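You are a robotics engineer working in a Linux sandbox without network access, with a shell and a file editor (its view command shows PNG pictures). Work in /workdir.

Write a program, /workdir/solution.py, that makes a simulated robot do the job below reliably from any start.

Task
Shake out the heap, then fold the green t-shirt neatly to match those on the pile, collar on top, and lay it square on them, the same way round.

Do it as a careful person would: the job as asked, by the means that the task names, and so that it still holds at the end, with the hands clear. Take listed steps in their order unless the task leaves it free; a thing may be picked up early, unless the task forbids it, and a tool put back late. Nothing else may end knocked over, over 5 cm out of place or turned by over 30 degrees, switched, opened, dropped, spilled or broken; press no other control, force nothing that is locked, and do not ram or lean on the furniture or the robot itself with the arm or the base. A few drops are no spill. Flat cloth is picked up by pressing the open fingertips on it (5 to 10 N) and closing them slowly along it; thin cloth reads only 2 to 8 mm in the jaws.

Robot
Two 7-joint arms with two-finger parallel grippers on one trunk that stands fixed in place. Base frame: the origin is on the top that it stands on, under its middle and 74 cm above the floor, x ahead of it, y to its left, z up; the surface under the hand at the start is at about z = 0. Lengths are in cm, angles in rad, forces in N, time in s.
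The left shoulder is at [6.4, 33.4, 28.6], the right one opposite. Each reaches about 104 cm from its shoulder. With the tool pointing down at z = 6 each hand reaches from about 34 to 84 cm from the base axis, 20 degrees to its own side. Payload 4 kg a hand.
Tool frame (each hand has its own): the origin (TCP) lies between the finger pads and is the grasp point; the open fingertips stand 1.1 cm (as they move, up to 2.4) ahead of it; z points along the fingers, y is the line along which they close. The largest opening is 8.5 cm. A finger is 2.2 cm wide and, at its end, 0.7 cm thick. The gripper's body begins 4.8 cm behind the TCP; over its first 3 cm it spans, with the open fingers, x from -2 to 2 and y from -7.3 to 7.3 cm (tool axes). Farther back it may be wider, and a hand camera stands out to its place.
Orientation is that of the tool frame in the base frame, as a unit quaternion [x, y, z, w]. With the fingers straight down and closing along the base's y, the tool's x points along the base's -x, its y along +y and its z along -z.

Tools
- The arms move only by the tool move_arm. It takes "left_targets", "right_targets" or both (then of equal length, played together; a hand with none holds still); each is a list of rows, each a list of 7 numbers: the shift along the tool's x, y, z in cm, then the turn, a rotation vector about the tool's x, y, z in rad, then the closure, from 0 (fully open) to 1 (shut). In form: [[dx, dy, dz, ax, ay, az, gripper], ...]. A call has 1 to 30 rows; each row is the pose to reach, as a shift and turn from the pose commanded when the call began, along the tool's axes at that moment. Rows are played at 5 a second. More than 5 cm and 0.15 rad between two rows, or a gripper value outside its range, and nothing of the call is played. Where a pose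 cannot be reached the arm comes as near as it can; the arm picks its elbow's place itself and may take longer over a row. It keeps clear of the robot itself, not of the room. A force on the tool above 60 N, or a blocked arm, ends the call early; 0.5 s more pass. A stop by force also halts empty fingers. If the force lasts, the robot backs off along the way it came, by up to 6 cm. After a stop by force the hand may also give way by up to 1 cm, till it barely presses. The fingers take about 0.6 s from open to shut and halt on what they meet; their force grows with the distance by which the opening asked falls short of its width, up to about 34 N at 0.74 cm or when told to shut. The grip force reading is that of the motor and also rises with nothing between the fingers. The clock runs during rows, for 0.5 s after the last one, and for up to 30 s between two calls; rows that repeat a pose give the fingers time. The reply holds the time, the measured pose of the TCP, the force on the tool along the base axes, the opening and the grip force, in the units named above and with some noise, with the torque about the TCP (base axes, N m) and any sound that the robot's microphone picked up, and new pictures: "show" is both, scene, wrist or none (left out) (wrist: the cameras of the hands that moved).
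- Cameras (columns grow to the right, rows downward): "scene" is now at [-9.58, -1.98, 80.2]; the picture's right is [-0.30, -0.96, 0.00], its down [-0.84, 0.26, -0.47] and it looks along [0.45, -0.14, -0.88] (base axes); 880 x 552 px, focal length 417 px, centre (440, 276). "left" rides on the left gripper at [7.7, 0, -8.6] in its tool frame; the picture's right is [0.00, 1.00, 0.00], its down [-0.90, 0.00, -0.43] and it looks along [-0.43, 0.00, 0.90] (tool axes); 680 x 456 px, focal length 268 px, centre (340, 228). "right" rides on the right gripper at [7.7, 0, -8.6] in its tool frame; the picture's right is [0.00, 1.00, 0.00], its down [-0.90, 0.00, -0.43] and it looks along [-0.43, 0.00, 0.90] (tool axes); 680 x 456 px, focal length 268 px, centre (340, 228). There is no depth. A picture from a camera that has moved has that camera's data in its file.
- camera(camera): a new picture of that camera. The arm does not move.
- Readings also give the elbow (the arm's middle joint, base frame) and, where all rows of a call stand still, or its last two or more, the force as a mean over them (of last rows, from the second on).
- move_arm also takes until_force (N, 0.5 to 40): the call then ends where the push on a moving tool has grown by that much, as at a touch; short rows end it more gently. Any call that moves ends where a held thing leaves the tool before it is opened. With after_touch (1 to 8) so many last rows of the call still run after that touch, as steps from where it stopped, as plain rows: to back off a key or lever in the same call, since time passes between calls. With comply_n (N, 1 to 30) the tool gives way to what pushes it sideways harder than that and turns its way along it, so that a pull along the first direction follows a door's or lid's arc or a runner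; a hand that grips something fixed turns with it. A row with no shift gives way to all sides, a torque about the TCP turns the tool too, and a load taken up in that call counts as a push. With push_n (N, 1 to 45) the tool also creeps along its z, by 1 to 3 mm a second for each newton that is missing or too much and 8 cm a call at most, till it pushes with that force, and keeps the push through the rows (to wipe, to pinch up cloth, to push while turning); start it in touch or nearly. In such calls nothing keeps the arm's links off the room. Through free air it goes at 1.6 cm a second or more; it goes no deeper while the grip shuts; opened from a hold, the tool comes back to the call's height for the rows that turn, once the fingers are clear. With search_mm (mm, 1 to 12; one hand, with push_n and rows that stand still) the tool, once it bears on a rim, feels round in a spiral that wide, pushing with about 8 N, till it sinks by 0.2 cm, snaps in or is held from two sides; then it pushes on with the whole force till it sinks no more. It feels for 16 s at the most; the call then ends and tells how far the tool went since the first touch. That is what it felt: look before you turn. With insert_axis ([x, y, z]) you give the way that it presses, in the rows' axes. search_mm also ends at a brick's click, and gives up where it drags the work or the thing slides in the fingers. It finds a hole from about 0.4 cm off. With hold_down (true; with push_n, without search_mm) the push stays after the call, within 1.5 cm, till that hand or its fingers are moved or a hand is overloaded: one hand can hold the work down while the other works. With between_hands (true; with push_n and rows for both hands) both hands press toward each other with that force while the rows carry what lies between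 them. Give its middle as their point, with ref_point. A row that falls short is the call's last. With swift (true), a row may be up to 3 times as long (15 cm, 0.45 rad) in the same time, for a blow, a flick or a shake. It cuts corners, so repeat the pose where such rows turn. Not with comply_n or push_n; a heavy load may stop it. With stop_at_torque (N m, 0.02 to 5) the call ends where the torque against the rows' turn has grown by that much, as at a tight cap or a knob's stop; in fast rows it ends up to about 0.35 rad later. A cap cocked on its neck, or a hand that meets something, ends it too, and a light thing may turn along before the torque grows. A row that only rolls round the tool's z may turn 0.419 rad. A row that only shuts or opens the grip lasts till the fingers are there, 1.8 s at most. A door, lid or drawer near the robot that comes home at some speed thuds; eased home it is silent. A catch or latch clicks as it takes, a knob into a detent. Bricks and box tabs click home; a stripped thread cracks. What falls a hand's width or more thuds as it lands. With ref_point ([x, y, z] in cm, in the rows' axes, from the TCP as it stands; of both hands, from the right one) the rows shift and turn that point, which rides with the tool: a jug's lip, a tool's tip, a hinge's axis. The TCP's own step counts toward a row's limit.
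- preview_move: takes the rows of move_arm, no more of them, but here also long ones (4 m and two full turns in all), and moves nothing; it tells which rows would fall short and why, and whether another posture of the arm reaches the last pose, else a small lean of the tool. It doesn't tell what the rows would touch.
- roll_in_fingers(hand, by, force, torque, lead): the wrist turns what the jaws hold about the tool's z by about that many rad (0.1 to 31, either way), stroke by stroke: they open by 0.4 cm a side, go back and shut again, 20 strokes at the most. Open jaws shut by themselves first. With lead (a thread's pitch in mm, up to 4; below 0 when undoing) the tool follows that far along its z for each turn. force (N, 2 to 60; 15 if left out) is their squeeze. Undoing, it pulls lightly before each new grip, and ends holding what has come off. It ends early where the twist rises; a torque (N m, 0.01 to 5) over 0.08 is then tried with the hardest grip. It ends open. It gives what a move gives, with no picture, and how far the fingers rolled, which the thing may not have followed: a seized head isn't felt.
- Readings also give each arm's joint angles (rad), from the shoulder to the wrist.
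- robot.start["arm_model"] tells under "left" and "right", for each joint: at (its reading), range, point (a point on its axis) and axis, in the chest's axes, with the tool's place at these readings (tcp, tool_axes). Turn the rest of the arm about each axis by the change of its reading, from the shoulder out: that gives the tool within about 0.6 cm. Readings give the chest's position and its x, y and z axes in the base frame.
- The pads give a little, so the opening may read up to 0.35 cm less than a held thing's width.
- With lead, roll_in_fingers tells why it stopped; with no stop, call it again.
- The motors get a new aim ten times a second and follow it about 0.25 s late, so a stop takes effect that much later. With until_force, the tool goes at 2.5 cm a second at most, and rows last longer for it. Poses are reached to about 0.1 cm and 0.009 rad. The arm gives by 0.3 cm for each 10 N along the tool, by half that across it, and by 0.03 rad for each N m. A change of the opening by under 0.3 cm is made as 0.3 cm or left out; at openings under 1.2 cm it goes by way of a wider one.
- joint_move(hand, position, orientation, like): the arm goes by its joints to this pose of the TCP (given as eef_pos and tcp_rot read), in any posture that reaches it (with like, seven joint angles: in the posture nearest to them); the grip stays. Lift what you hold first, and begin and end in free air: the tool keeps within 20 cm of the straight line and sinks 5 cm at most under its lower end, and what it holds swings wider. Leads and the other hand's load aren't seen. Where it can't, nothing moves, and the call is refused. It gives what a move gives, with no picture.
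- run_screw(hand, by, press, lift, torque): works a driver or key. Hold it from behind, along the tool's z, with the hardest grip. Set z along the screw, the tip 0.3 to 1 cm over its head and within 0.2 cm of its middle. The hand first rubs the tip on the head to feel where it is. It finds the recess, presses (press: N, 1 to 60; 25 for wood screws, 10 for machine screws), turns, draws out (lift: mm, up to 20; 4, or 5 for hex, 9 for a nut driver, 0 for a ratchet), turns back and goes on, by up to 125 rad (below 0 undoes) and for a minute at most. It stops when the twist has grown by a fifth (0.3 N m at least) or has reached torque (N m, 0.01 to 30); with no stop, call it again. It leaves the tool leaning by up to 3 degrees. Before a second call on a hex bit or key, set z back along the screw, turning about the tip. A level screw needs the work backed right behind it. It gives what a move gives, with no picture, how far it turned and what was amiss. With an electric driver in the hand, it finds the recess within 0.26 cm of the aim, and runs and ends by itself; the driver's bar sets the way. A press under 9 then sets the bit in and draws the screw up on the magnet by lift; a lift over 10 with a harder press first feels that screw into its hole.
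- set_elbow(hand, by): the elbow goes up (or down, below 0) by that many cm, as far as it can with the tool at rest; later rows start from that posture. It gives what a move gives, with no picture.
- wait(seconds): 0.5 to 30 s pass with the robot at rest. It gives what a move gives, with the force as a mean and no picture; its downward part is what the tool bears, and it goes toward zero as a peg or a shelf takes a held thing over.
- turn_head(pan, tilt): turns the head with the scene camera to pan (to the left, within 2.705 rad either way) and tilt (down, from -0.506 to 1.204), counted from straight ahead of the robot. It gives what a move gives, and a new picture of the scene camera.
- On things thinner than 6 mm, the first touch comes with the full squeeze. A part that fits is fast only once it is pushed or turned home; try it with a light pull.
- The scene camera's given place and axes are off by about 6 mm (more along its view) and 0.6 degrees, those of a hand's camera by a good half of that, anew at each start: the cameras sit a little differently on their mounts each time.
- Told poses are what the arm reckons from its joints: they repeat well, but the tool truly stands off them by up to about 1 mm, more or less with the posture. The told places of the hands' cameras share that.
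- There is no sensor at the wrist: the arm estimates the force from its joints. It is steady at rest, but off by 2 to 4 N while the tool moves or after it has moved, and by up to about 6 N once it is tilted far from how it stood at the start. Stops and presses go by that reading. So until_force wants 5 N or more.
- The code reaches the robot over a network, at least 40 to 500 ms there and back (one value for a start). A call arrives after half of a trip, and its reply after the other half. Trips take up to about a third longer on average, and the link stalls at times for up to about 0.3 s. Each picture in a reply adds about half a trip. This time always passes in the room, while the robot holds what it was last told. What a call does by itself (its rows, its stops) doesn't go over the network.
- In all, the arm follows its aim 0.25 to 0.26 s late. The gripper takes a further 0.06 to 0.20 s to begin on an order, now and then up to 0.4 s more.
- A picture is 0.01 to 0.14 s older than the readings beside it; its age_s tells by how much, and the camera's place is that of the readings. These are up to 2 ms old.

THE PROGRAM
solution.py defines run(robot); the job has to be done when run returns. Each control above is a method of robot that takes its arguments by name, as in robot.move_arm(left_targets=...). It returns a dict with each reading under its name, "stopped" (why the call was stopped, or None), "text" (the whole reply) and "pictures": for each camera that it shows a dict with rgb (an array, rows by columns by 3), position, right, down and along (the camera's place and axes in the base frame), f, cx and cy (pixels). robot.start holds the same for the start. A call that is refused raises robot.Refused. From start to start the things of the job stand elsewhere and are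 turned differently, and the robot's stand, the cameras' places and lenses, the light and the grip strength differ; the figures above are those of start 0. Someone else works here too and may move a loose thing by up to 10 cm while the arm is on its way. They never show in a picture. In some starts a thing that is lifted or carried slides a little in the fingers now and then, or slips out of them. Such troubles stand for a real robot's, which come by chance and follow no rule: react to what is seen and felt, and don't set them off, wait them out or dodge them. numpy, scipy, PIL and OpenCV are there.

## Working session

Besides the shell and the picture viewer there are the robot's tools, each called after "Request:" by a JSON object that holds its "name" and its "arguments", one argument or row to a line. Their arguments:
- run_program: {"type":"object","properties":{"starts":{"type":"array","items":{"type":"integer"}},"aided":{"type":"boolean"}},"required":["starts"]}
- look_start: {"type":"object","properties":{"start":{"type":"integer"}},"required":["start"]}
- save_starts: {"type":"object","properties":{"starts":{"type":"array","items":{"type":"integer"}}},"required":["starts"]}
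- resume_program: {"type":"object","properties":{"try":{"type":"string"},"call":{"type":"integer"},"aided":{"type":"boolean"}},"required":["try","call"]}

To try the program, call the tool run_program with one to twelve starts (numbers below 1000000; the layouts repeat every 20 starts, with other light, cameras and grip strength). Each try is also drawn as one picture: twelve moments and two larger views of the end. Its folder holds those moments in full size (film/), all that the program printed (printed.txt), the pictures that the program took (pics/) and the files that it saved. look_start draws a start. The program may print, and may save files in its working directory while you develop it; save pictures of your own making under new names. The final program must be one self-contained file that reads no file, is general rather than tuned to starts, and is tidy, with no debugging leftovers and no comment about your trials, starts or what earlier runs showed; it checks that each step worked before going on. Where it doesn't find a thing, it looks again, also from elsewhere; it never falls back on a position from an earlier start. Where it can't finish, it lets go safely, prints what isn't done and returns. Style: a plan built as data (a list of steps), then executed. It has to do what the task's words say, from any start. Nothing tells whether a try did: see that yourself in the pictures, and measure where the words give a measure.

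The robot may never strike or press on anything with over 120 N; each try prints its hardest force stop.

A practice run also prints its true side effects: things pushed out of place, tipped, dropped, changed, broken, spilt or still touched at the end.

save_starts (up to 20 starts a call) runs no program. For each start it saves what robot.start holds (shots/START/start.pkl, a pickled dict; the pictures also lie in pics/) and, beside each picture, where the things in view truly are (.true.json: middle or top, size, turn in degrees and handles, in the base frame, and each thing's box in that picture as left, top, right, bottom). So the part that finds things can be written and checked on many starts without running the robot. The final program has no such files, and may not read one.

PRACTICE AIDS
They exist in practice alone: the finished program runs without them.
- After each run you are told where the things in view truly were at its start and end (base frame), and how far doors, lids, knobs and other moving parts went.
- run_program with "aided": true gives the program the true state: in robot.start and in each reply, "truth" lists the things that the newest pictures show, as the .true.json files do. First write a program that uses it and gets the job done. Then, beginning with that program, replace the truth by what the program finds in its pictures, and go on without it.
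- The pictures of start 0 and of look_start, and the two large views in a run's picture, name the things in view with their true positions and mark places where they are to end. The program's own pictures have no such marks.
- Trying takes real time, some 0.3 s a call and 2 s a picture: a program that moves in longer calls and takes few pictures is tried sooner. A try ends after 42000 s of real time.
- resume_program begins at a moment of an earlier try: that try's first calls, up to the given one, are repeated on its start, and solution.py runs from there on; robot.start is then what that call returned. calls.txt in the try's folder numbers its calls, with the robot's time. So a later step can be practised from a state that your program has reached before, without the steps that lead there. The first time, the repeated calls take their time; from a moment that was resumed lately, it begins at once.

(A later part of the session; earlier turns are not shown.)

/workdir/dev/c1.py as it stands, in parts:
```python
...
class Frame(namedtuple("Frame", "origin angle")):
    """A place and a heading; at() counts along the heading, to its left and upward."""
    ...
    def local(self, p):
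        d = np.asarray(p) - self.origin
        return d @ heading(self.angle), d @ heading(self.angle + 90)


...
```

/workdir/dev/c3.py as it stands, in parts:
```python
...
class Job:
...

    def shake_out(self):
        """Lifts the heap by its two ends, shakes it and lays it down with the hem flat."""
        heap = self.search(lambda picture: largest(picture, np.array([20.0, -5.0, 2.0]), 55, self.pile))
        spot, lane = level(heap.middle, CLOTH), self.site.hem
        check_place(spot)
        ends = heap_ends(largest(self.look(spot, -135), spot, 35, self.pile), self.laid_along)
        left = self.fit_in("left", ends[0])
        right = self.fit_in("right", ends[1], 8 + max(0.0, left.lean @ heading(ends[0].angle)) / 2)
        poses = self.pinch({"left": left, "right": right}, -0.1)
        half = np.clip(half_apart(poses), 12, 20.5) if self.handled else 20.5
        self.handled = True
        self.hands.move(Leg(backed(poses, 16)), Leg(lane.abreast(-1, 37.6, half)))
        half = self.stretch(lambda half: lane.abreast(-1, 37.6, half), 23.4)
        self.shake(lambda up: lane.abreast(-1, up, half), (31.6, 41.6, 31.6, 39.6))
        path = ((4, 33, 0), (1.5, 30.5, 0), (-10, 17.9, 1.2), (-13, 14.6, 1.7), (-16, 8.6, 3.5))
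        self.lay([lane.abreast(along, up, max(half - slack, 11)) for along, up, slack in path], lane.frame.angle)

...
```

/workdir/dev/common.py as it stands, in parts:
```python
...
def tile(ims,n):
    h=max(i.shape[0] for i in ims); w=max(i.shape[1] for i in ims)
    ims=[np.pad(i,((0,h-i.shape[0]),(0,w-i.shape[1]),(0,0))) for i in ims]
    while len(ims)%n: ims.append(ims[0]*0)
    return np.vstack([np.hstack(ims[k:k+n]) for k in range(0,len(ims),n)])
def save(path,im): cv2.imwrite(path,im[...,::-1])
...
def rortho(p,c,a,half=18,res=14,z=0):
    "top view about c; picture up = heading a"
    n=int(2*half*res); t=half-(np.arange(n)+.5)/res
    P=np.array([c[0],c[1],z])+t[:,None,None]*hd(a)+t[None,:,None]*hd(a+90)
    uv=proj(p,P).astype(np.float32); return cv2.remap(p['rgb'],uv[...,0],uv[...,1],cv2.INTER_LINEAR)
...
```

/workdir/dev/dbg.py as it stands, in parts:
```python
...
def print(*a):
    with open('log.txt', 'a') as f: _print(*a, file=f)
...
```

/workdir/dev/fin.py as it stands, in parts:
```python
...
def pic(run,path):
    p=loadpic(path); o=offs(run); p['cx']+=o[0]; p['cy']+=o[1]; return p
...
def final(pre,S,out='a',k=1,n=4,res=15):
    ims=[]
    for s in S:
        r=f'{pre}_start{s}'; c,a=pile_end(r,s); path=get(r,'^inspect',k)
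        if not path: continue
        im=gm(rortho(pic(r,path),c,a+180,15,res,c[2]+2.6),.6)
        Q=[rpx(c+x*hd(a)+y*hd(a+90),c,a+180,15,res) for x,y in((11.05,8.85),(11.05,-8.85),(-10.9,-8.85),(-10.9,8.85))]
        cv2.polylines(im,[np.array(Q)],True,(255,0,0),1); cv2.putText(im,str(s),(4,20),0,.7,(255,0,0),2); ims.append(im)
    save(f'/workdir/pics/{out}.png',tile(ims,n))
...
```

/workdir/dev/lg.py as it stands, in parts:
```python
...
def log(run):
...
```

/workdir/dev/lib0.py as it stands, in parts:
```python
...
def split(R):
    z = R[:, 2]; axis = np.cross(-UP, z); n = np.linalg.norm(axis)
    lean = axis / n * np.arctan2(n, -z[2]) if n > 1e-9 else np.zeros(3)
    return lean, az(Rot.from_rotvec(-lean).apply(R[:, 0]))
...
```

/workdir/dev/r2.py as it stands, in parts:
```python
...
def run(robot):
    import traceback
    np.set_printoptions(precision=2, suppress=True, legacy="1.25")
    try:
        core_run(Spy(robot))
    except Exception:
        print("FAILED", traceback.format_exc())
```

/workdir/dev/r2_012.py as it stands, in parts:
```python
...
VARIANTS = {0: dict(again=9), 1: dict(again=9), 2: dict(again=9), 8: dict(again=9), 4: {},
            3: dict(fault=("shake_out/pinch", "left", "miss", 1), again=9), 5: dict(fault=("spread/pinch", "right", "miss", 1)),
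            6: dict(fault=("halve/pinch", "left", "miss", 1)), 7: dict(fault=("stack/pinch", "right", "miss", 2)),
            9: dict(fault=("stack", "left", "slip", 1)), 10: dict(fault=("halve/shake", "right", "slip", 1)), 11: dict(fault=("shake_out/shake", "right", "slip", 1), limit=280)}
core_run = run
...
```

View /workdir/pics/a.png

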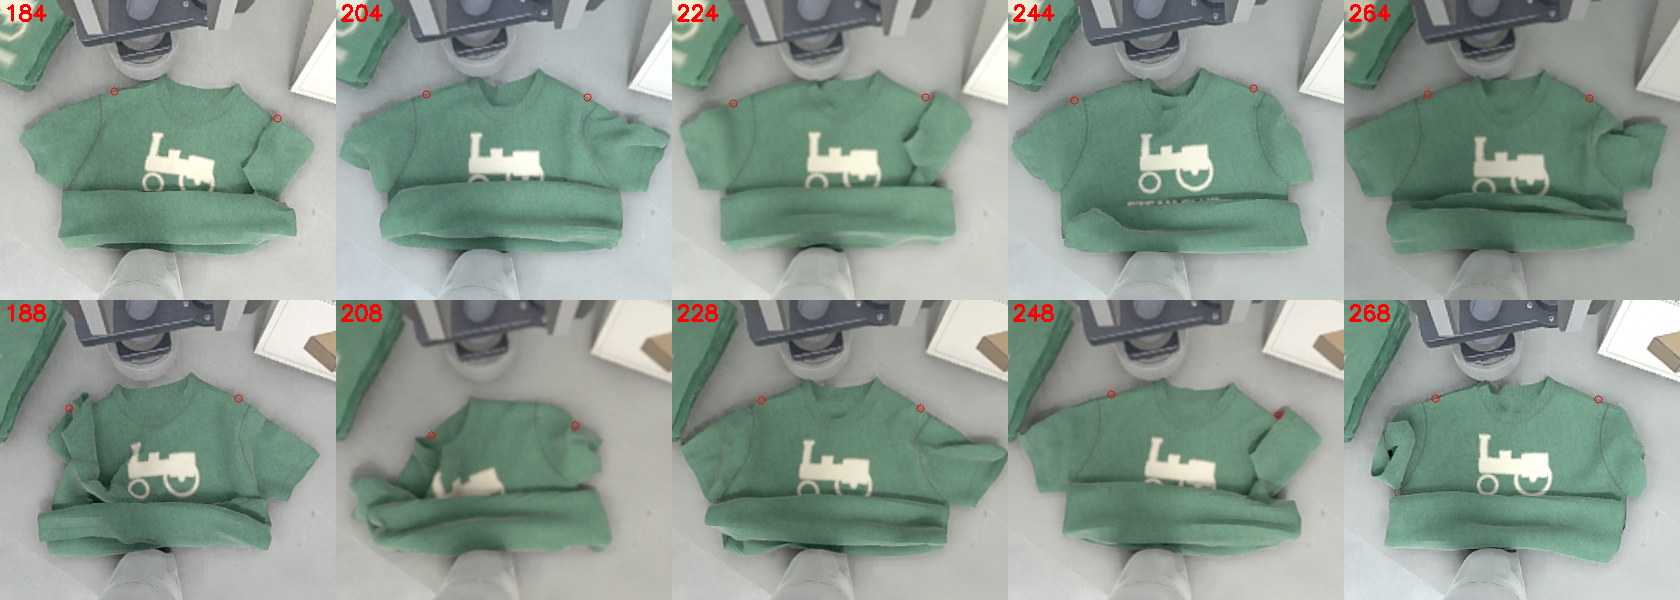

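View /workdir/pics/b.png

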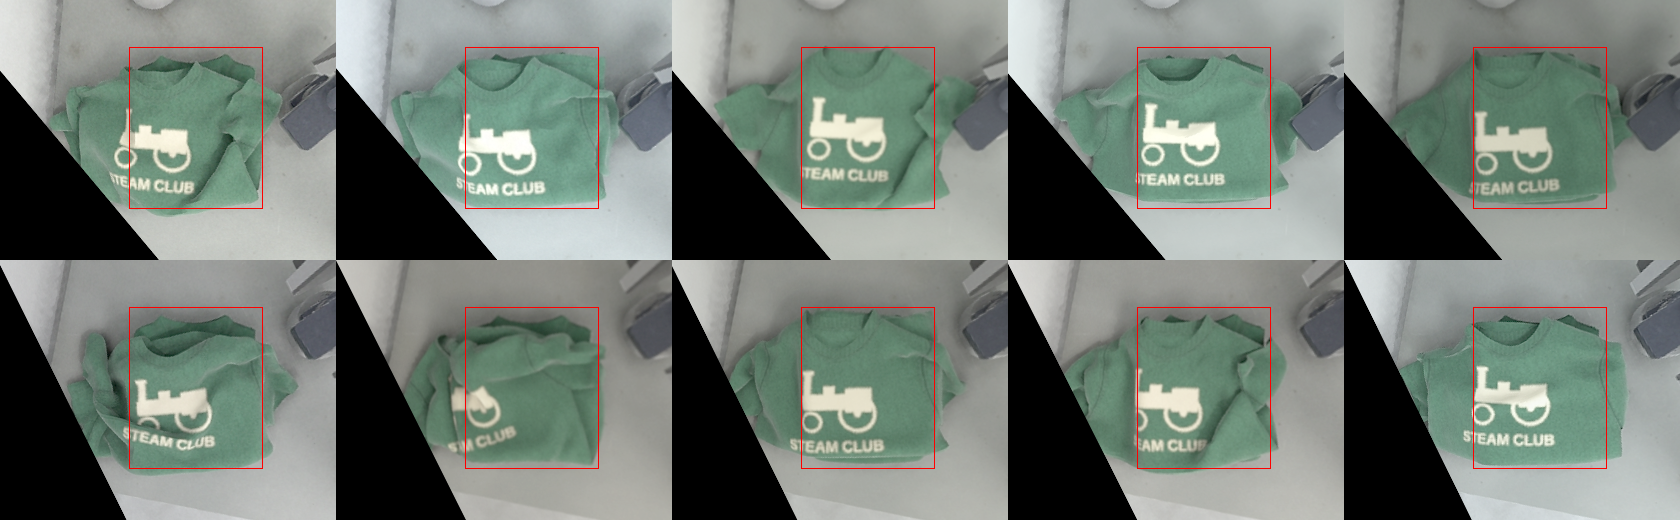

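```bash
cd /workdir/dev; cat > s18.py <<'EOF'
from fin import *
np.set_printoptions(precision=1,suppress=True,floatmode='fixed',sign=' ')
import glob
def row(run):
    L=log(run); s=int(run.split('start')[1]); cr=s%20 in(4,8)
    def last(tag,k=-1):
        E=[e for e in L if e['tag']==tag and 'k' in e and 'l' in e and 'r' in e]
        return E[k] if E else None
    e=last('spread/shake',0)
    if e is None: return
    m=(e['l']['p']+e['r']['p'])/2; d=e['l']['p']-e['r']['p']; a=np.degrees(np.arctan2(d[1],d[0]))-90
    f=lambda p:np.array([(p-m)@hd(a),(p-m)@hd(a+90),p[2]])
    out=f'{run:13}'
    for tag,k in(('spread/pinch',1),('spread',0),('spread/shake',0),('spread/lay',0)):
        q=last(tag,k)
        if q is None: out+=' | -'; continue
        out+=f" | {f(q['k'][2])}{f(q['k'][3])}"
        if tag in('spread/shake','spread/lay'): out+=f" n{f(q['neck'])}"
    print(out.replace('. ','.').replace('  ',' '))
for r in sorted(glob.glob('/workdir/runs/01[278]_*')):
    r=os.path.basename(r)
    try: row(r)
    except Exception as ex: print(r,ex)
EOF
python3 s18.py
```

```text
012_start0  | [-15.1 15.0  0.1][ -1.5 -27.6  0.2] | [ 4.2 17.8 11.4][ 0.6 -20.2 11.2] | [ 2.0 18.2 12.0][ 0.4 -19.9 12.1] n[-0.2 1.1 5.0] | -
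012_start1  | [-15.1 15.0  0.1][ -0.4 -27.5  0.1] | [ 2.4 19.4 11.6][ -6.3 -17.9 12.7] | [ 1.6 18.7 12.4][ -1.8 -19.2 12.7] n[ 0.5 0.4 5.3] | -
012_start10  | [-17.8 13.2  0.1][ 0.7 -27.6  1.8] | [ 0.2 20.4 11.3][ -1.6 -18.7 12.7] | [ 1.3 19.6 12.4][ 1.8 -17.0 13.5] n[ 0.7 0.2 5.6] | -
012_start2  | [-16.8 14.7  0.1][ 2.0 -26.7  1.1] | [ 1.8 16.5 10.5][ -0.1 -17.9 11.1] | [ 2.0 16.3 11.5][ 0.7 -18.1 12.3] n[ 0.7 1.0 4.8] | -
012_start3  | [-17.1 15.9  1.0][ -0.6 -22.2  0.3] | [ 0.4 19.3 12.7][ -7.5 -15.8 12.8] | [ 1.9 18.0 13.7][ -3.6 -18.6 13.3] n[ 2.2 1.1 5.8] | -
012_start4  | [-5.6 19.5 1.1][ -3.9 -25.8  1.2] | [ 4.7 19.7 13.1][ 2.6 -19.3 12.9] | [ 3.8 18.4 13.7][ 2.2 -18.2 13.3] n[ 0.1 0.6 5.4] | -
012_start5  | [-15.7 14.8  0.1][ 2.4 -26.2  1.3] | [ 4.0 17.4 14.9][ -3.3 -18.1 14.3] | [ 3.5 18.6 15.8][ -0.2 -17.5 15.0] n[ 0.8 4.1 7.2] | -
012_start6  | [-15.8 15.4  0.8][ 2.2 -26.2  1.0] | [ 2.5 18.7 12.6][ -0.3 -18.1 11.3] | [ 2.7 18.8 13.6][ 0.9 -17.6 12.2] n[ 0.1 0.6 5.0] | -
012_start7  | [-16.6 13.9  1.2][ 3.6 -27.3  0.9] | [ 0.8 19.1 12.6][ 0.7 -16.4 11.2] | [ 3.0 18.7 13.7][ 1.9 -16.7 12.3] n[-0.3 0.7 4.8] | -
012_start8  | [-5.9 19.9 0.5][ -8.6 -22.3  8.1] | [-3.6 18.7 12.2][ -3.8 -19.5 11.8] | [-4.6 17.7 13.2][ -4.7 -19.9 12.7] n[-0.0 0.8 5.4] | -
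012_start9  | [-15.5 14.2  0.1][ 5.3 -22.3  0.8] | [ 1.8 19.7 11.7][ -0.2 -16.4 11.8] | [ 2.6 18.5 12.7][ 1.9 -16.5 12.9] n[ 0.7 -0.2 5.8] | -
017_start104 | [-7.0 17.6 0.5][ -4.5 -24.8  1.2] | [-4.8 17.8 12.7][ 1.1 -17.7 12.1] | [-6.3 16.9 13.9][ 0.1 -18.6 13.0] n[ 1.2 1.1 5.6] | [-7.6 16.4 1.6][ -4.3 -20.1  1.5] n[-11.4  1.1  0.4]
017_start108 | [-6.1 19.4 0.7][ -6.4 -21.7  7.9] | [-5.5 16.2 12.0][ -7.0 -14.4 12.6] | [-4.5 16.2 13.0][ -6.9 -15.7 13.3] n[ 0.5 0.4 5.2] | [-7.7 16.1 2.4][ 1.0 -14.6  3.9] n[-11.3  0.1  0.2]
017_start124 | [-6.0 19.0 0.2][ -4.8 -25.1  0.9] | [-5.0 16.0 12.4][ 2.2 -18.2 12.7] | [-5.1 15.5 13.6][ 0.6 -18.8 13.4] n[ 1.3 1.5 6.2] | [-4.2 16.7 1.4][ -2.8 -22.0  0.1] n[-10.8  1.3  0.2]
017_start128 | [-6.5 19.5 0.4][ -7.3 -22.7  7.1] | [-5.4 18.7 13.0][ -2.9 -20.1 13.6] | [-5.2 19.2 13.8][ -5.8 -17.1 14.1] n[ 0.6 0.7 5.6] | [-3.2 22.2 0.8][ -3.3 -20.3  0.6] n[-11.4  0.3  0.2]
017_start144 | [-7.2 19.4 0.6][ -6.8 -25.6  0.4] | [-5.5 17.6 12.6][ 0.2 -16.7 11.6] | [-5.6 16.3 13.6][ -0.8 -17.7 12.6] n[ 1.2 0.7 5.6] | [-5.5 15.3 4.4][ -4.7 -20.1  1.0] n[-11.4  0.3  0.2]
017_start148 | [-6.2 20.1 0.9][ -6.3 -21.9  7.8] | [ 0.3 22.0 13.6][ -5.5 -17.6 14.7] | [-0.2 21.0 14.4][ -6.4 -17.2 15.5] n[ 1.9 0.3 5.7] | [-1.1 18.3 0.8][ -1.0 -11.9  1.3] n[-11.3 -0.5  0.3]
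017_start164 | [-7.5 18.5 0.1][ -5.2 -25.7  1.2] | [-4.3 19.4 10.9][ 1.1 -16.8 11.4] | [-4.9 19.0 12.0][ 1.3 -17.2 12.4] n[ 0.3 0.8 4.8] | [-5.0 21.2 2.1][ -4.2 -20.6  0.5] n[-12.5  0.3  0.3]
017_start168 | [-6.5 19.5 1.1][ -7.0 -23.1  7.8] | [-3.7 18.1 13.7][ -8.5 -15.1 13.8] | [-4.8 17.2 15.0][ -7.3 -17.6 14.8] n[ 1.7 1.2 6.0] | [-1.6 20.5 1.2][ -4.7 -20.4  0.8] n[-10.9  0.6  0.4]
017_start24  | [-4.7 18.5 0.2][ -8.1 -23.1  1.6] | [-2.7 19.0 11.8][ -3.6 -19.7 13.9] | [-5.3 16.6 13.0][ -4.9 -19.4 14.7] n[ 1.9 1.3 5.7] | [-6.0 17.8 1.3][ -2.5 -21.8  1.2] n[-10.9  1.2  0.2]
017_start28  | [-5.7 19.9 0.9][ -8.7 -22.7  7.4] | [-3.4 19.1 12.5][ -4.2 -18.9 12.2] | [-5.2 16.8 13.7][ -3.3 -20.1 13.0] n[ 1.6 0.2 5.5] | [-2.8 21.6 0.7][ -6.4 -20.1  1.1] n[-11.5 -0.1  0.2]
018_start184 | [-4.9 17.8 0.9][ -2.5 -24.3  1.8] | [-3.6 18.1 14.4][ 1.4 -17.1 13.2] | [-5.9 15.2 15.6][ 2.2 -16.8 14.3] n[-0.5 4.5 6.3] | [-5.1 16.0 2.0][ -3.2 -18.8  1.0] n[-10.8  5.1  0.2]
018_start188 | [-7.5 18.7 0.1][ -6.8 -23.1  7.4] | [-4.0 20.3 11.9][ -7.7 -16.3 13.7] | [-4.9 19.0 12.6][ -7.8 -16.4 14.7] n[ 1.2 -0.5 5.3] | [-2.2 21.4 0.1][ -8.9 -11.6  0.4] n[-11.1 -1.4  0.2]
018_start204 | [-6.2 19.8 0.7][ -5.3 -25.8  1.2] | [-4.7 20.4 12.8][ 2.0 -17.5 11.3] | [-4.9 19.7 13.7][ 2.3 -17.2 12.3] n[ 0.4 1.2 5.1] | [-3.7 22.4 0.8][ -1.7 -21.5  0.9] n[-10.8  0.4  0.6]
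018_start208 | [-8.8 18.7 0.8][ -6.1 -22.0  6.7] | [-2.5 15.2 12.2][ -5.3 -18.2 24.0] | [-1.2 14.6 13.4][ -3.5 -20.1 24.6] n[ 1.3 -7.4 9.8] | [-2.2 12.5 0.6][ 5.0 -19.7  0.8] n[-6.0 -8.5 0.4]
018_start224 | [-5.7 19.8 0.1][ -7.4 -25.5  0.7] | [-5.1 17.2 11.5][ 3.1 -16.4 10.8] | [-5.3 17.3 12.4][ 2.6 -17.1 11.9] n[ 0.4 1.2 5.1] | [-9.7 15.7 1.0][ -5.3 -21.2  0.7] n[-11.9  0.9  0.3]
018_start228 | [-4.3 18.0 0.6][ -7.2 -21.7  7.7] | [-6.7 19.3 12.8][ -3.8 -18.4 13.1] | [-5.3 18.3 12.8][ -3.7 -19.3 14.1] n[ 2.1 0.7 5.6] | [-2.5 22.8 1.9][ -2.6 -20.8  0.9] n[-11.0  0.9  0.2]
018_start244 | [-7.1 19.2 0.1][ -5.9 -25.5  1.1] | [ 1.6 19.8 11.7][ -0.4 -17.7 13.1] | [ 1.1 19.2 13.0][ 2.0 -16.2 13.7] n[ 1.9 0.9 5.7] | [-0.4 16.6 0.1][ -2.2 -21.0  1.1] n[-9.8 -0.6 0.4]
018_start248 | [-5.9 18.0 0.5][ -8.0 -23.6  7.8] | [-6.2 15.5 13.5][ 0.4 -18.8 12.6] | [-5.5 16.0 14.2][ 1.3 -18.6 13.4] n[ 0.8 2.6 5.5] | [-6.4 17.1 0.9][ -3.2 -19.6  3.2] n[-10.6  3.5  0.2]
018_start264 | [-6.3 19.3 0.1][ -6.0 -25.7  1.3] | [-4.1 19.6 12.6][ 2.7 -19.7 13.5] | [-5.7 17.9 13.7][ 1.3 -19.0 14.2] n[ 1.3 0.3 6.0] | [-5.4 20.6 0.8][ -3.5 -22.5  1.0] n[-11.7  0.3  0.3]
018_start268 | [-6.3 19.8 0.1][ -7.7 -22.0  7.2] | [ 2.9 18.1 12.3][ -0.7 -17.7 12.4] | [ 2.3 19.1 13.3][ 0.0 -17.8 13.1] n[ 0.4 2.3 5.6] | [ 0.8 16.0  0.1][ -4.4 -15.2  3.6] n[-11.1  1.1  0.8]
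```

```bash
cd /workdir/dev; cat > w18.py <<'EOF'
from fin import *
np.set_printoptions(precision=1,suppress=True,floatmode='fixed',sign=' ')
import glob
def row(run):
    L=log(run)
    def all_(tag): return [e for e in L if e['tag']==tag and 'l' in e and 'r' in e]
    out=f'{run:13}'
    for t in('shake_out','spread','halve'):
        P=all_(t+'/pinch')[1::2]
        out+=f' |{t[:3]} '+','.join(f"{e['l']['w']:.2f}/{e['r']['w']:.2f}" for e in P)
    E=[e for e in all_('halve/shake') if 'k' in e]
    for e in E[:1]:
        m=(e['l']['p']+e['r']['p'])/2; d=e['l']['p']-e['r']['p']; a=np.degrees(np.arctan2(d[1],d[0]))-90
        f=lambda p:np.array([(p-m)@hd(a),(p-m)@hd(a+90),p[2]-m[2]])
        out+=f" half {np.hypot(*d[:2])/2:.1f} hemR{f(e['k'][0])} hemL{f(e['k'][1])} slL{f(e['k'][2])} slR{f(e['k'][3])}"
    print(out.replace('  ',' '))
for r in sorted(glob.glob('/workdir/runs/009*')+glob.glob('/workdir/runs/01[278]_*')):
    r=os.path.basename(r)
    try: row(r)
    except Exception as ex: print(r,ex)
EOF
python3 w18.py
```

```text
009_start0  |sha |spr |hal half 13.7 hemR[ 4.8 -12.8 -38.5] hemL[ 1.5 15.7 -38.0] slL[-0.6 21.2 -8.5] slR[ -3.3 -20.3 -9.0]
009_start1  |sha |spr |hal half 13.9 hemR[ 3.0 -13.8 -39.4] hemL[ 2.4 14.2 -39.1] slL[-1.4 21.4 -8.7] slR[ 1.4 -18.9 -11.0]
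009_start10  |sha |spr |hal half 13.7 hemR[ 3.8 -13.5 -38.5] hemL[ 3.8 14.6 -38.4] slL[-1.4 20.7 -8.0] slR[ -1.4 -19.3 -9.5]
009_start11  |sha |spr |hal half 13.9 hemR[ 3.9 -13.9 -38.3] hemL[ 4.7 12.6 -38.1] slL[-2.3 18.8 -9.4] slR[ 2.0 -18.2 -11.9]
009_start15  |sha |spr |hal half 13.8 hemR[ 2.1 -14.7 -38.5] hemL[ 3.1 13.9 -38.6] slL[ 4.5 17.7 -9.3] slR[ 3.1 -18.1 -11.4]
009_start19  |sha |spr |hal half 14.0 hemR[ 4.8 -11.6 -38.8] hemL[ 1.8 13.5 -38.7] slL[ -0.8 17.9 -10.9] slR[ 0.8 -21.1 -9.5]
009_start2  |sha |spr |hal half 14.1 hemR[ 4.6 -15.1 -38.4] hemL[ 4.6 12.7 -38.2] slL[-1.2 20.2 -8.7] slR[ -2.6 -20.6 -9.6]
009_start3  |sha |spr |hal half 13.9 hemR[ 3.3 -13.8 -38.9] hemL[ 2.1 14.4 -38.4] slL[ -0.9 18.2 -10.0] slR[ 0.1 -21.4 -9.8]
009_start5  |sha |spr |hal half 13.8 hemR[ 3.9 -14.8 -38.3] hemL[ 4.2 11.8 -39.0] slL[ -2.1 18.3 -10.2] slR[ 0.9 -20.2 -10.8]
009_start6  |sha |spr |hal half 13.8 hemR[ 3.2 -14.1 -39.1] hemL[ 4.2 14.6 -38.2] slL[-1.7 19.0 -9.4] slR[ -2.0 -18.4 -10.8]
009_start7  |sha |spr |hal half 14.7 hemR[ 5.1 -13.3 -38.3] hemL[ 3.7 13.5 -38.6] slL[-0.1 21.2 -8.8] slR[ -1.9 -20.4 -10.9]
009_start9  |sha |spr |hal half 14.2 hemR[ 3.3 -13.4 -39.2] hemL[ 1.8 16.0 -38.7] slL[ 0.6 22.1 -8.8] slR[ 1.2 -18.5 -12.0]
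012_start0  |sha 0.26/0.29 |spr 0.45/0.26 |hal 0.35/0.38 half 13.8 hemR[ 3.2 -14.9 -38.2] hemL[ -0.1 14.3 -38.5] slL[-1.2 20.3 -9.7] slR[ 0.9 -20.8 -9.8]
012_start1  |sha 0.23/0.29 |spr 0.32/0.29 |hal 0.32/0.29 half 13.7 hemR[ 5.2 -13.2 -38.6] hemL[ 2.9 13.6 -38.7] slL[-1.5 20.2 -8.8] slR[ -1.5 -20.8 -9.4]
012_start10  |sha 0.23/0.29,0.44/0.40,0.60/0.29,0.16/0.33 |spr 0.33/0.36 |hal 0.33/0.33 half 14.2 hemR[ 0.4 11.5 -44.2] hemL[ -5.8 18.2 -36.7] slL[ 0.7 20.0 -7.4] slR[ -0.7  8.5 -38.8]
012_start11  |sha 0.44/0.32 |spr |hal 
012_start2  |sha 0.29/0.29 |spr 0.43/0.36 |hal 0.41/0.31 half 13.0 hemR[ 4.0 -13.8 -39.0] hemL[ 0.9 15.8 -38.5] slL[-2.2 19.5 -9.9] slR[ -0.8 -18.9 -10.5]
012_start3  |sha 0.00/0.31,0.44/0.48,0.51/0.44 |spr 0.37/0.37,0.41/0.31 |hal 0.41/0.44,0.41/0.41 half 14.4 hemR[ 4.3 -15.0 -38.4] hemL[ 3.7 13.0 -39.1] slL[ -1.0 19.3 -11.1] slR[ 0.8 -22.1 -8.9]
012_start4  |sha 0.36/0.39 |spr 0.36/0.36 |hal 0.36/0.36 half 13.3 hemR[ 4.9 -13.0 -39.5] hemL[ 4.2 14.5 -37.5] slL[-0.5 19.3 -9.3] slR[ -4.1 -17.7 -11.6]
012_start5  |sha 0.27/0.36 |spr 0.36/0.00,0.40/0.32 |hal 0.32/0.32 half 13.7 hemR[ 3.8 -13.2 -39.3] hemL[ 3.0 13.7 -39.2] slL[ -2.2 17.9 -11.0] slR[ 2.8 -19.2 -10.5]
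012_start6  |sha 0.32/0.27 |spr 0.27/0.27 |hal 0.00/0.41,0.32/0.41 half 13.4 hemR[ 2.3 -14.4 -38.4] hemL[ 3.8 12.5 -38.7] slL[ -1.1 17.4 -10.8] slR[ 3.8 -19.9 -9.6]
012_start7  |sha 0.28/0.24,0.20/0.32,0.36/0.40 |spr 0.20/0.28,0.36/0.28,0.32/0.28 |hal 0.32/0.32 half 13.3 hemR[ 4.6 -11.9 -39.5] hemL[ 1.0 14.2 -39.0] slL[ -0.1 18.3 -10.4] slR[ -1.5 -18.8 -12.1]
012_start8  |sha 0.33/0.28 |spr 0.45/0.35 |hal 0.40/0.28 half 13.0 hemR[ 5.2 -12.2 -39.6] hemL[ 4.6 13.0 -39.8] slL[ -4.8 19.3 -10.1] slR[ -0.1 -20.1 -10.6]
012_start9  |sha 0.25/0.32,0.61/0.47,0.29/0.76,0.61/0.47 |spr 0.43/0.40 |hal 0.43/0.36 half 14.2 hemR[ 4.2 -14.0 -39.5] hemL[ 2.8 13.8 -39.5] slL[ -2.8 19.7 -10.1] slR[ -2.7 -21.1 -10.4]
017_start104 |sha 0.32/0.32 |spr 0.36/0.28 |hal 0.36/0.36 half 12.6 hemR[ 3.9 -12.8 -39.0] hemL[ 1.2 17.0 -34.1] slL[-2.0 15.7 -0.5] slR[ 4.2 -19.2 -8.8]
017_start108 |sha 0.35/0.29 |spr 0.23/0.35 |hal 0.32/0.32 half 13.0 hemR[ 2.8 -14.2 -39.8] hemL[ 1.2 15.3 -39.6] slL[ -0.6 18.9 -11.8] slR[ -0.4 -19.9 -10.2]
017_start124 |sha 0.40/0.23 |spr 0.36/0.40 |hal 0.33/0.26 half 12.8 hemR[ 6.3 -11.9 -38.7] hemL[ 3.9 13.0 -39.1] slL[ 5.7 16.8 -9.6] slR[ -0.6 -20.3 -10.8]
017_start128 |sha 0.32/0.29 |spr 0.36/0.36 |hal 0.36/0.29 half 12.7 hemR[ 4.0 -13.1 -39.0] hemL[ 3.4 13.5 -39.0] slL[ -0.1 20.8 -10.2] slR[ 3.8 -14.1 -11.6]
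017_start144 |sha 0.33/0.24 |spr 0.33/0.36 |hal 0.39/0.36 half 12.9 hemR[ 2.7 -15.0 -39.3] hemL[ 1.2 14.8 -39.4] slL[ 3.8 17.2 -10.6] slR[ -2.1 -20.1 -7.4]
017_start148 |sha 0.32/0.32 |spr 0.35/0.35 |hal 0.41/0.23 half 12.7 hemR[ 3.9 -14.7 -39.6] hemL[ 2.8 14.5 -39.5] slL[ 3.7 15.2 -11.2] slR[ 2.9 -10.5 -10.3]
017_start164 |sha 0.27/0.27 |spr 0.36/0.44 |hal 0.41/0.36 half 13.5 hemR[ 4.2 -13.9 -39.0] hemL[ 1.6 14.8 -39.9] slL[ 2.5 18.9 -11.9] slR[ -2.0 -19.7 -9.2]
017_start168 |sha 0.44/0.31 |spr 0.36/0.39 |hal 0.36/0.36 half 12.8 hemR[ 4.2 -14.4 -38.8] hemL[ 2.1 14.3 -38.3] slL[ 2.7 17.2 -10.5] slR[ -1.1 -18.8 -10.0]
017_start24  |sha 0.45/0.25 |spr 0.35/0.35 |hal 0.33/0.33 half 12.4 hemR[ 3.2 -14.1 -39.7] hemL[ 3.8 10.8 -39.0] slL[ 2.2 19.4 -10.8] slR[ -0.1 -19.6 -10.3]
017_start28  |sha 0.31/0.29 |spr 0.36/0.31 |hal 0.31/0.39 half 12.8 hemR[ 4.3 -11.5 -39.9] hemL[ 2.3 13.9 -39.8] slL[ 4.0 14.6 -11.3] slR[ -3.2 -17.8 -13.1]
018_start184 |sha 0.32/0.41 |spr 0.36/0.24 |hal 0.41/0.27 half 12.8 hemR[ 5.3 -14.9 -38.8] hemL[ 1.6 14.7 -36.0] slL[-0.0 12.6 -1.5] slR[ 2.8 -18.7 -11.3]
018_start188 |sha 0.27/0.27 |spr 0.20/0.36 |hal 0.41/0.32 half 13.1 hemR[ 1.2 -18.8 -31.2] hemL[ 2.2 10.7 -38.5] slL[ 1.6 21.4 -10.5] slR[ -2.2 -12.4 -3.2]
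018_start204 |sha 0.36/0.27 |spr 0.36/0.32 |hal 0.41/0.20 half 12.4 hemR[ 3.1 -14.7 -39.8] hemL[ 0.1 15.1 -39.4] slL[ 3.5 16.6 -10.7] slR[ 0.7 -20.8 -10.8]
018_start208 |sha 0.29/0.23 |spr 0.33/0.40 |hal 0.44/0.29 half 11.2 hemR[ 4.4 -7.8 -42.4] hemL[ -0.7 17.4 -32.3] slL[-0.1 13.1 -2.8] slR[ 2.3 -14.7 -21.5]
018_start224 |sha 0.32/0.24 |spr 0.40/0.36 |hal 0.48/0.36 half 14.7 hemR[ 0.6 -13.3 -37.5] hemL[ 0.9 16.5 -34.7] slL[-2.1 16.7 -2.4] slR[ 1.6 -20.8 -4.7]
018_start228 |sha 0.24/0.32 |spr 0.35/0.32 |hal 0.43/0.32 half 12.4 hemR[ 0.1 -14.4 -39.5] hemL[ -2.4 14.7 -39.2] slL[ 5.1 16.0 -10.6] slR[ 3.8 -15.9 -9.3]
018_start244 |sha 0.28/0.28 |spr 0.28/0.35 |hal 0.35/0.40 half 13.9 hemR[ 3.7 -13.8 -37.9] hemL[ 5.0 14.7 -38.7] slL[-3.3 20.9 -9.3] slR[ -0.0 -18.8 -8.3]
018_start248 |sha 0.27/0.27 |spr 0.27/0.24 |hal 0.37/0.27 half 13.1 hemR[ 2.7 -14.4 -39.0] hemL[ 3.2 15.0 -34.1] slL[-1.1 14.1 -2.6] slR[ -0.7 -17.0 -11.0]
018_start264 |sha 0.31/0.31 |spr 0.31/0.27 |hal 0.39/0.39 half 12.6 hemR[ 4.3 -12.2 -39.2] hemL[ 2.9 13.8 -39.4] slL[ 2.6 19.3 -11.3] slR[ -1.5 -18.5 -11.0]
018_start268 |sha 0.24/0.29 |spr 0.40/0.36 |hal 0.36/0.24 half 12.6 hemR[ 2.6 -13.6 -38.2] hemL[ 4.8 13.0 -38.3] slL[-3.6 16.5 -9.7] slR[ 1.8 -16.6 -11.9]
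```

```bash
cd /workdir/dev; cat > v19.py <<'EOF'
from fin import *
import sys
pre=sys.argv[1]; S=[int(x) for x in sys.argv[2:]]
A=[]
for s in S:
    r=f'{pre}_start{s}'
    p=pic(r,get(r,'^spread/look'))
    im=gm(rortho(p,(2,14),79+180,28,6,0.4),.6)
    L=[e for e in log(r) if e['tag']=='spread/pinch'][1]
    for h in 'lr': cv2.circle(im,rpx(L[h]['p'],(2,14),79+180,28,6),4,(255,0,0),1)
    cv2.putText(im,str(s),(4,20),0,.7,(255,0,0),2); A.append(im[60:290])
save('/workdir/pics/a.png',tile(A,5))
EOF
python3 v19.py 018 184 204 224 244 264 188 208 228 248 268
cat > f19.py <<'EOF'
from fin import *
exec(open('c1.py').read()+open('c2.py').read())
np.set_printoptions(precision=1,suppress=True,floatmode='fixed',sign=' ')
import glob
for r in sorted(glob.glob('/workdir/runs/01[2378]_*')):
    r=os.path.basename(r)
    try: T=open(f'/workdir/runs/{r}/log.txt').read().split('\n')
    except: continue
    for i,l in enumerate(T):
        if l.startswith('shoulders') and T[i-1].startswith('print'):
            P=[np.array(eval(x)) for x in re.findall(r'array\((\[.*?\])\)',l)]
            m=re.match(r'print Frame\(origin=array\((\[.*?\])\), angle=(.*)\)',T[i-1]); F=Frame(np.array(eval(m[1])),float(m[2]))
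            print(f'{r:13} {F.angle:5.0f}',np.array(F.local(P[0])),np.array(F.local(P[1])))
EOF
python3 f19.py
```

```text
013_start0       -2 [-5.6 12.7] [ -4.7 -12.4]
013_start1       -2 [-5.4 13.0] [ -4.3 -12.7]
013_start10       0 [-5.4 13.1] [ -5.2 -12.5]
013_start10     -15 [-1.7  7.9] [-2.8 -8.8]
013_start10     -15 [-1.7  7.9] [-2.8 -8.8]
013_start10      -1 [-5.1 12.3] [ -2.2 -16.5]
013_start14      -1 [-4.7 13.0] [ -5.2 -11.6]
013_start2        0 [-4.6 13.3] [ -5.4 -11.9]
013_start3        2 [-4.8 13.5] [ -4.7 -12.4]
013_start4       74 [-5.7 10.1] [ -4.6 -13.4]
013_start5       -2 [-5.2 13.3] [ -4.7 -12.3]
013_start6       -2 [-5.6 12.8] [ -4.1 -12.6]
013_start8       73 [-6.6 12.4] [ -5.4 -12.2]
013_start9       -2 [-5.2 13.2] [ -4.9 -12.6]
013_start9      -15 [-0.4  0.7] [ -6.5 -18.3]
013_start9       14 [-4.3 11.1] [ -1.6 -16.2]
013_start9       14 [-4.3 11.1] [ -3.0 -15.0]
017_start104     72 [-6.2 11.1] [ -5.0 -12.1]
017_start108     74 [-7.4 10.9] [ -4.4 -12.8]
017_start124     72 [-6.1 11.3] [ -4.5 -12.2]
017_start128     72 [-7.2 10.1] [ -4.0 -13.0]
017_start144     74 [-6.5 10.7] [ -3.7 -12.8]
017_start148     78 [-6.9 10.8] [ -5.0 -12.6]
017_start164     74 [-7.0 10.7] [ -4.9 -14.2]
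017_start168     77 [-5.4 11.1] [ -4.9 -12.5]
017_start24      74 [-6.6 11.1] [ -5.7 -11.8]
017_start28      74 [-6.8 10.8] [ -4.9 -12.8]
018_start184     67 [-5.7 12.2] [ -4.6 -11.5]
018_start188     79 [-6.7 10.6] [ -5.1 -13.6]
018_start204     75 [-6.2 10.9] [ -5.1 -12.0]
018_start208     83 [-5.3 16.0] [-5.5 -4.6]
018_start224     76 [-6.0 11.2] [ -3.7 -16.3]
018_start228     72 [-6.7 10.8] [ -4.9 -12.0]
018_start244     80 [-6.5 11.1] [ -5.1 -14.5]
018_start248     72 [-5.5 12.8] [ -5.4 -11.2]
018_start264     73 [-7.3 10.0] [ -5.3 -13.0]
018_start268     72 [-7.1 10.6] [ -4.3 -12.5]
```

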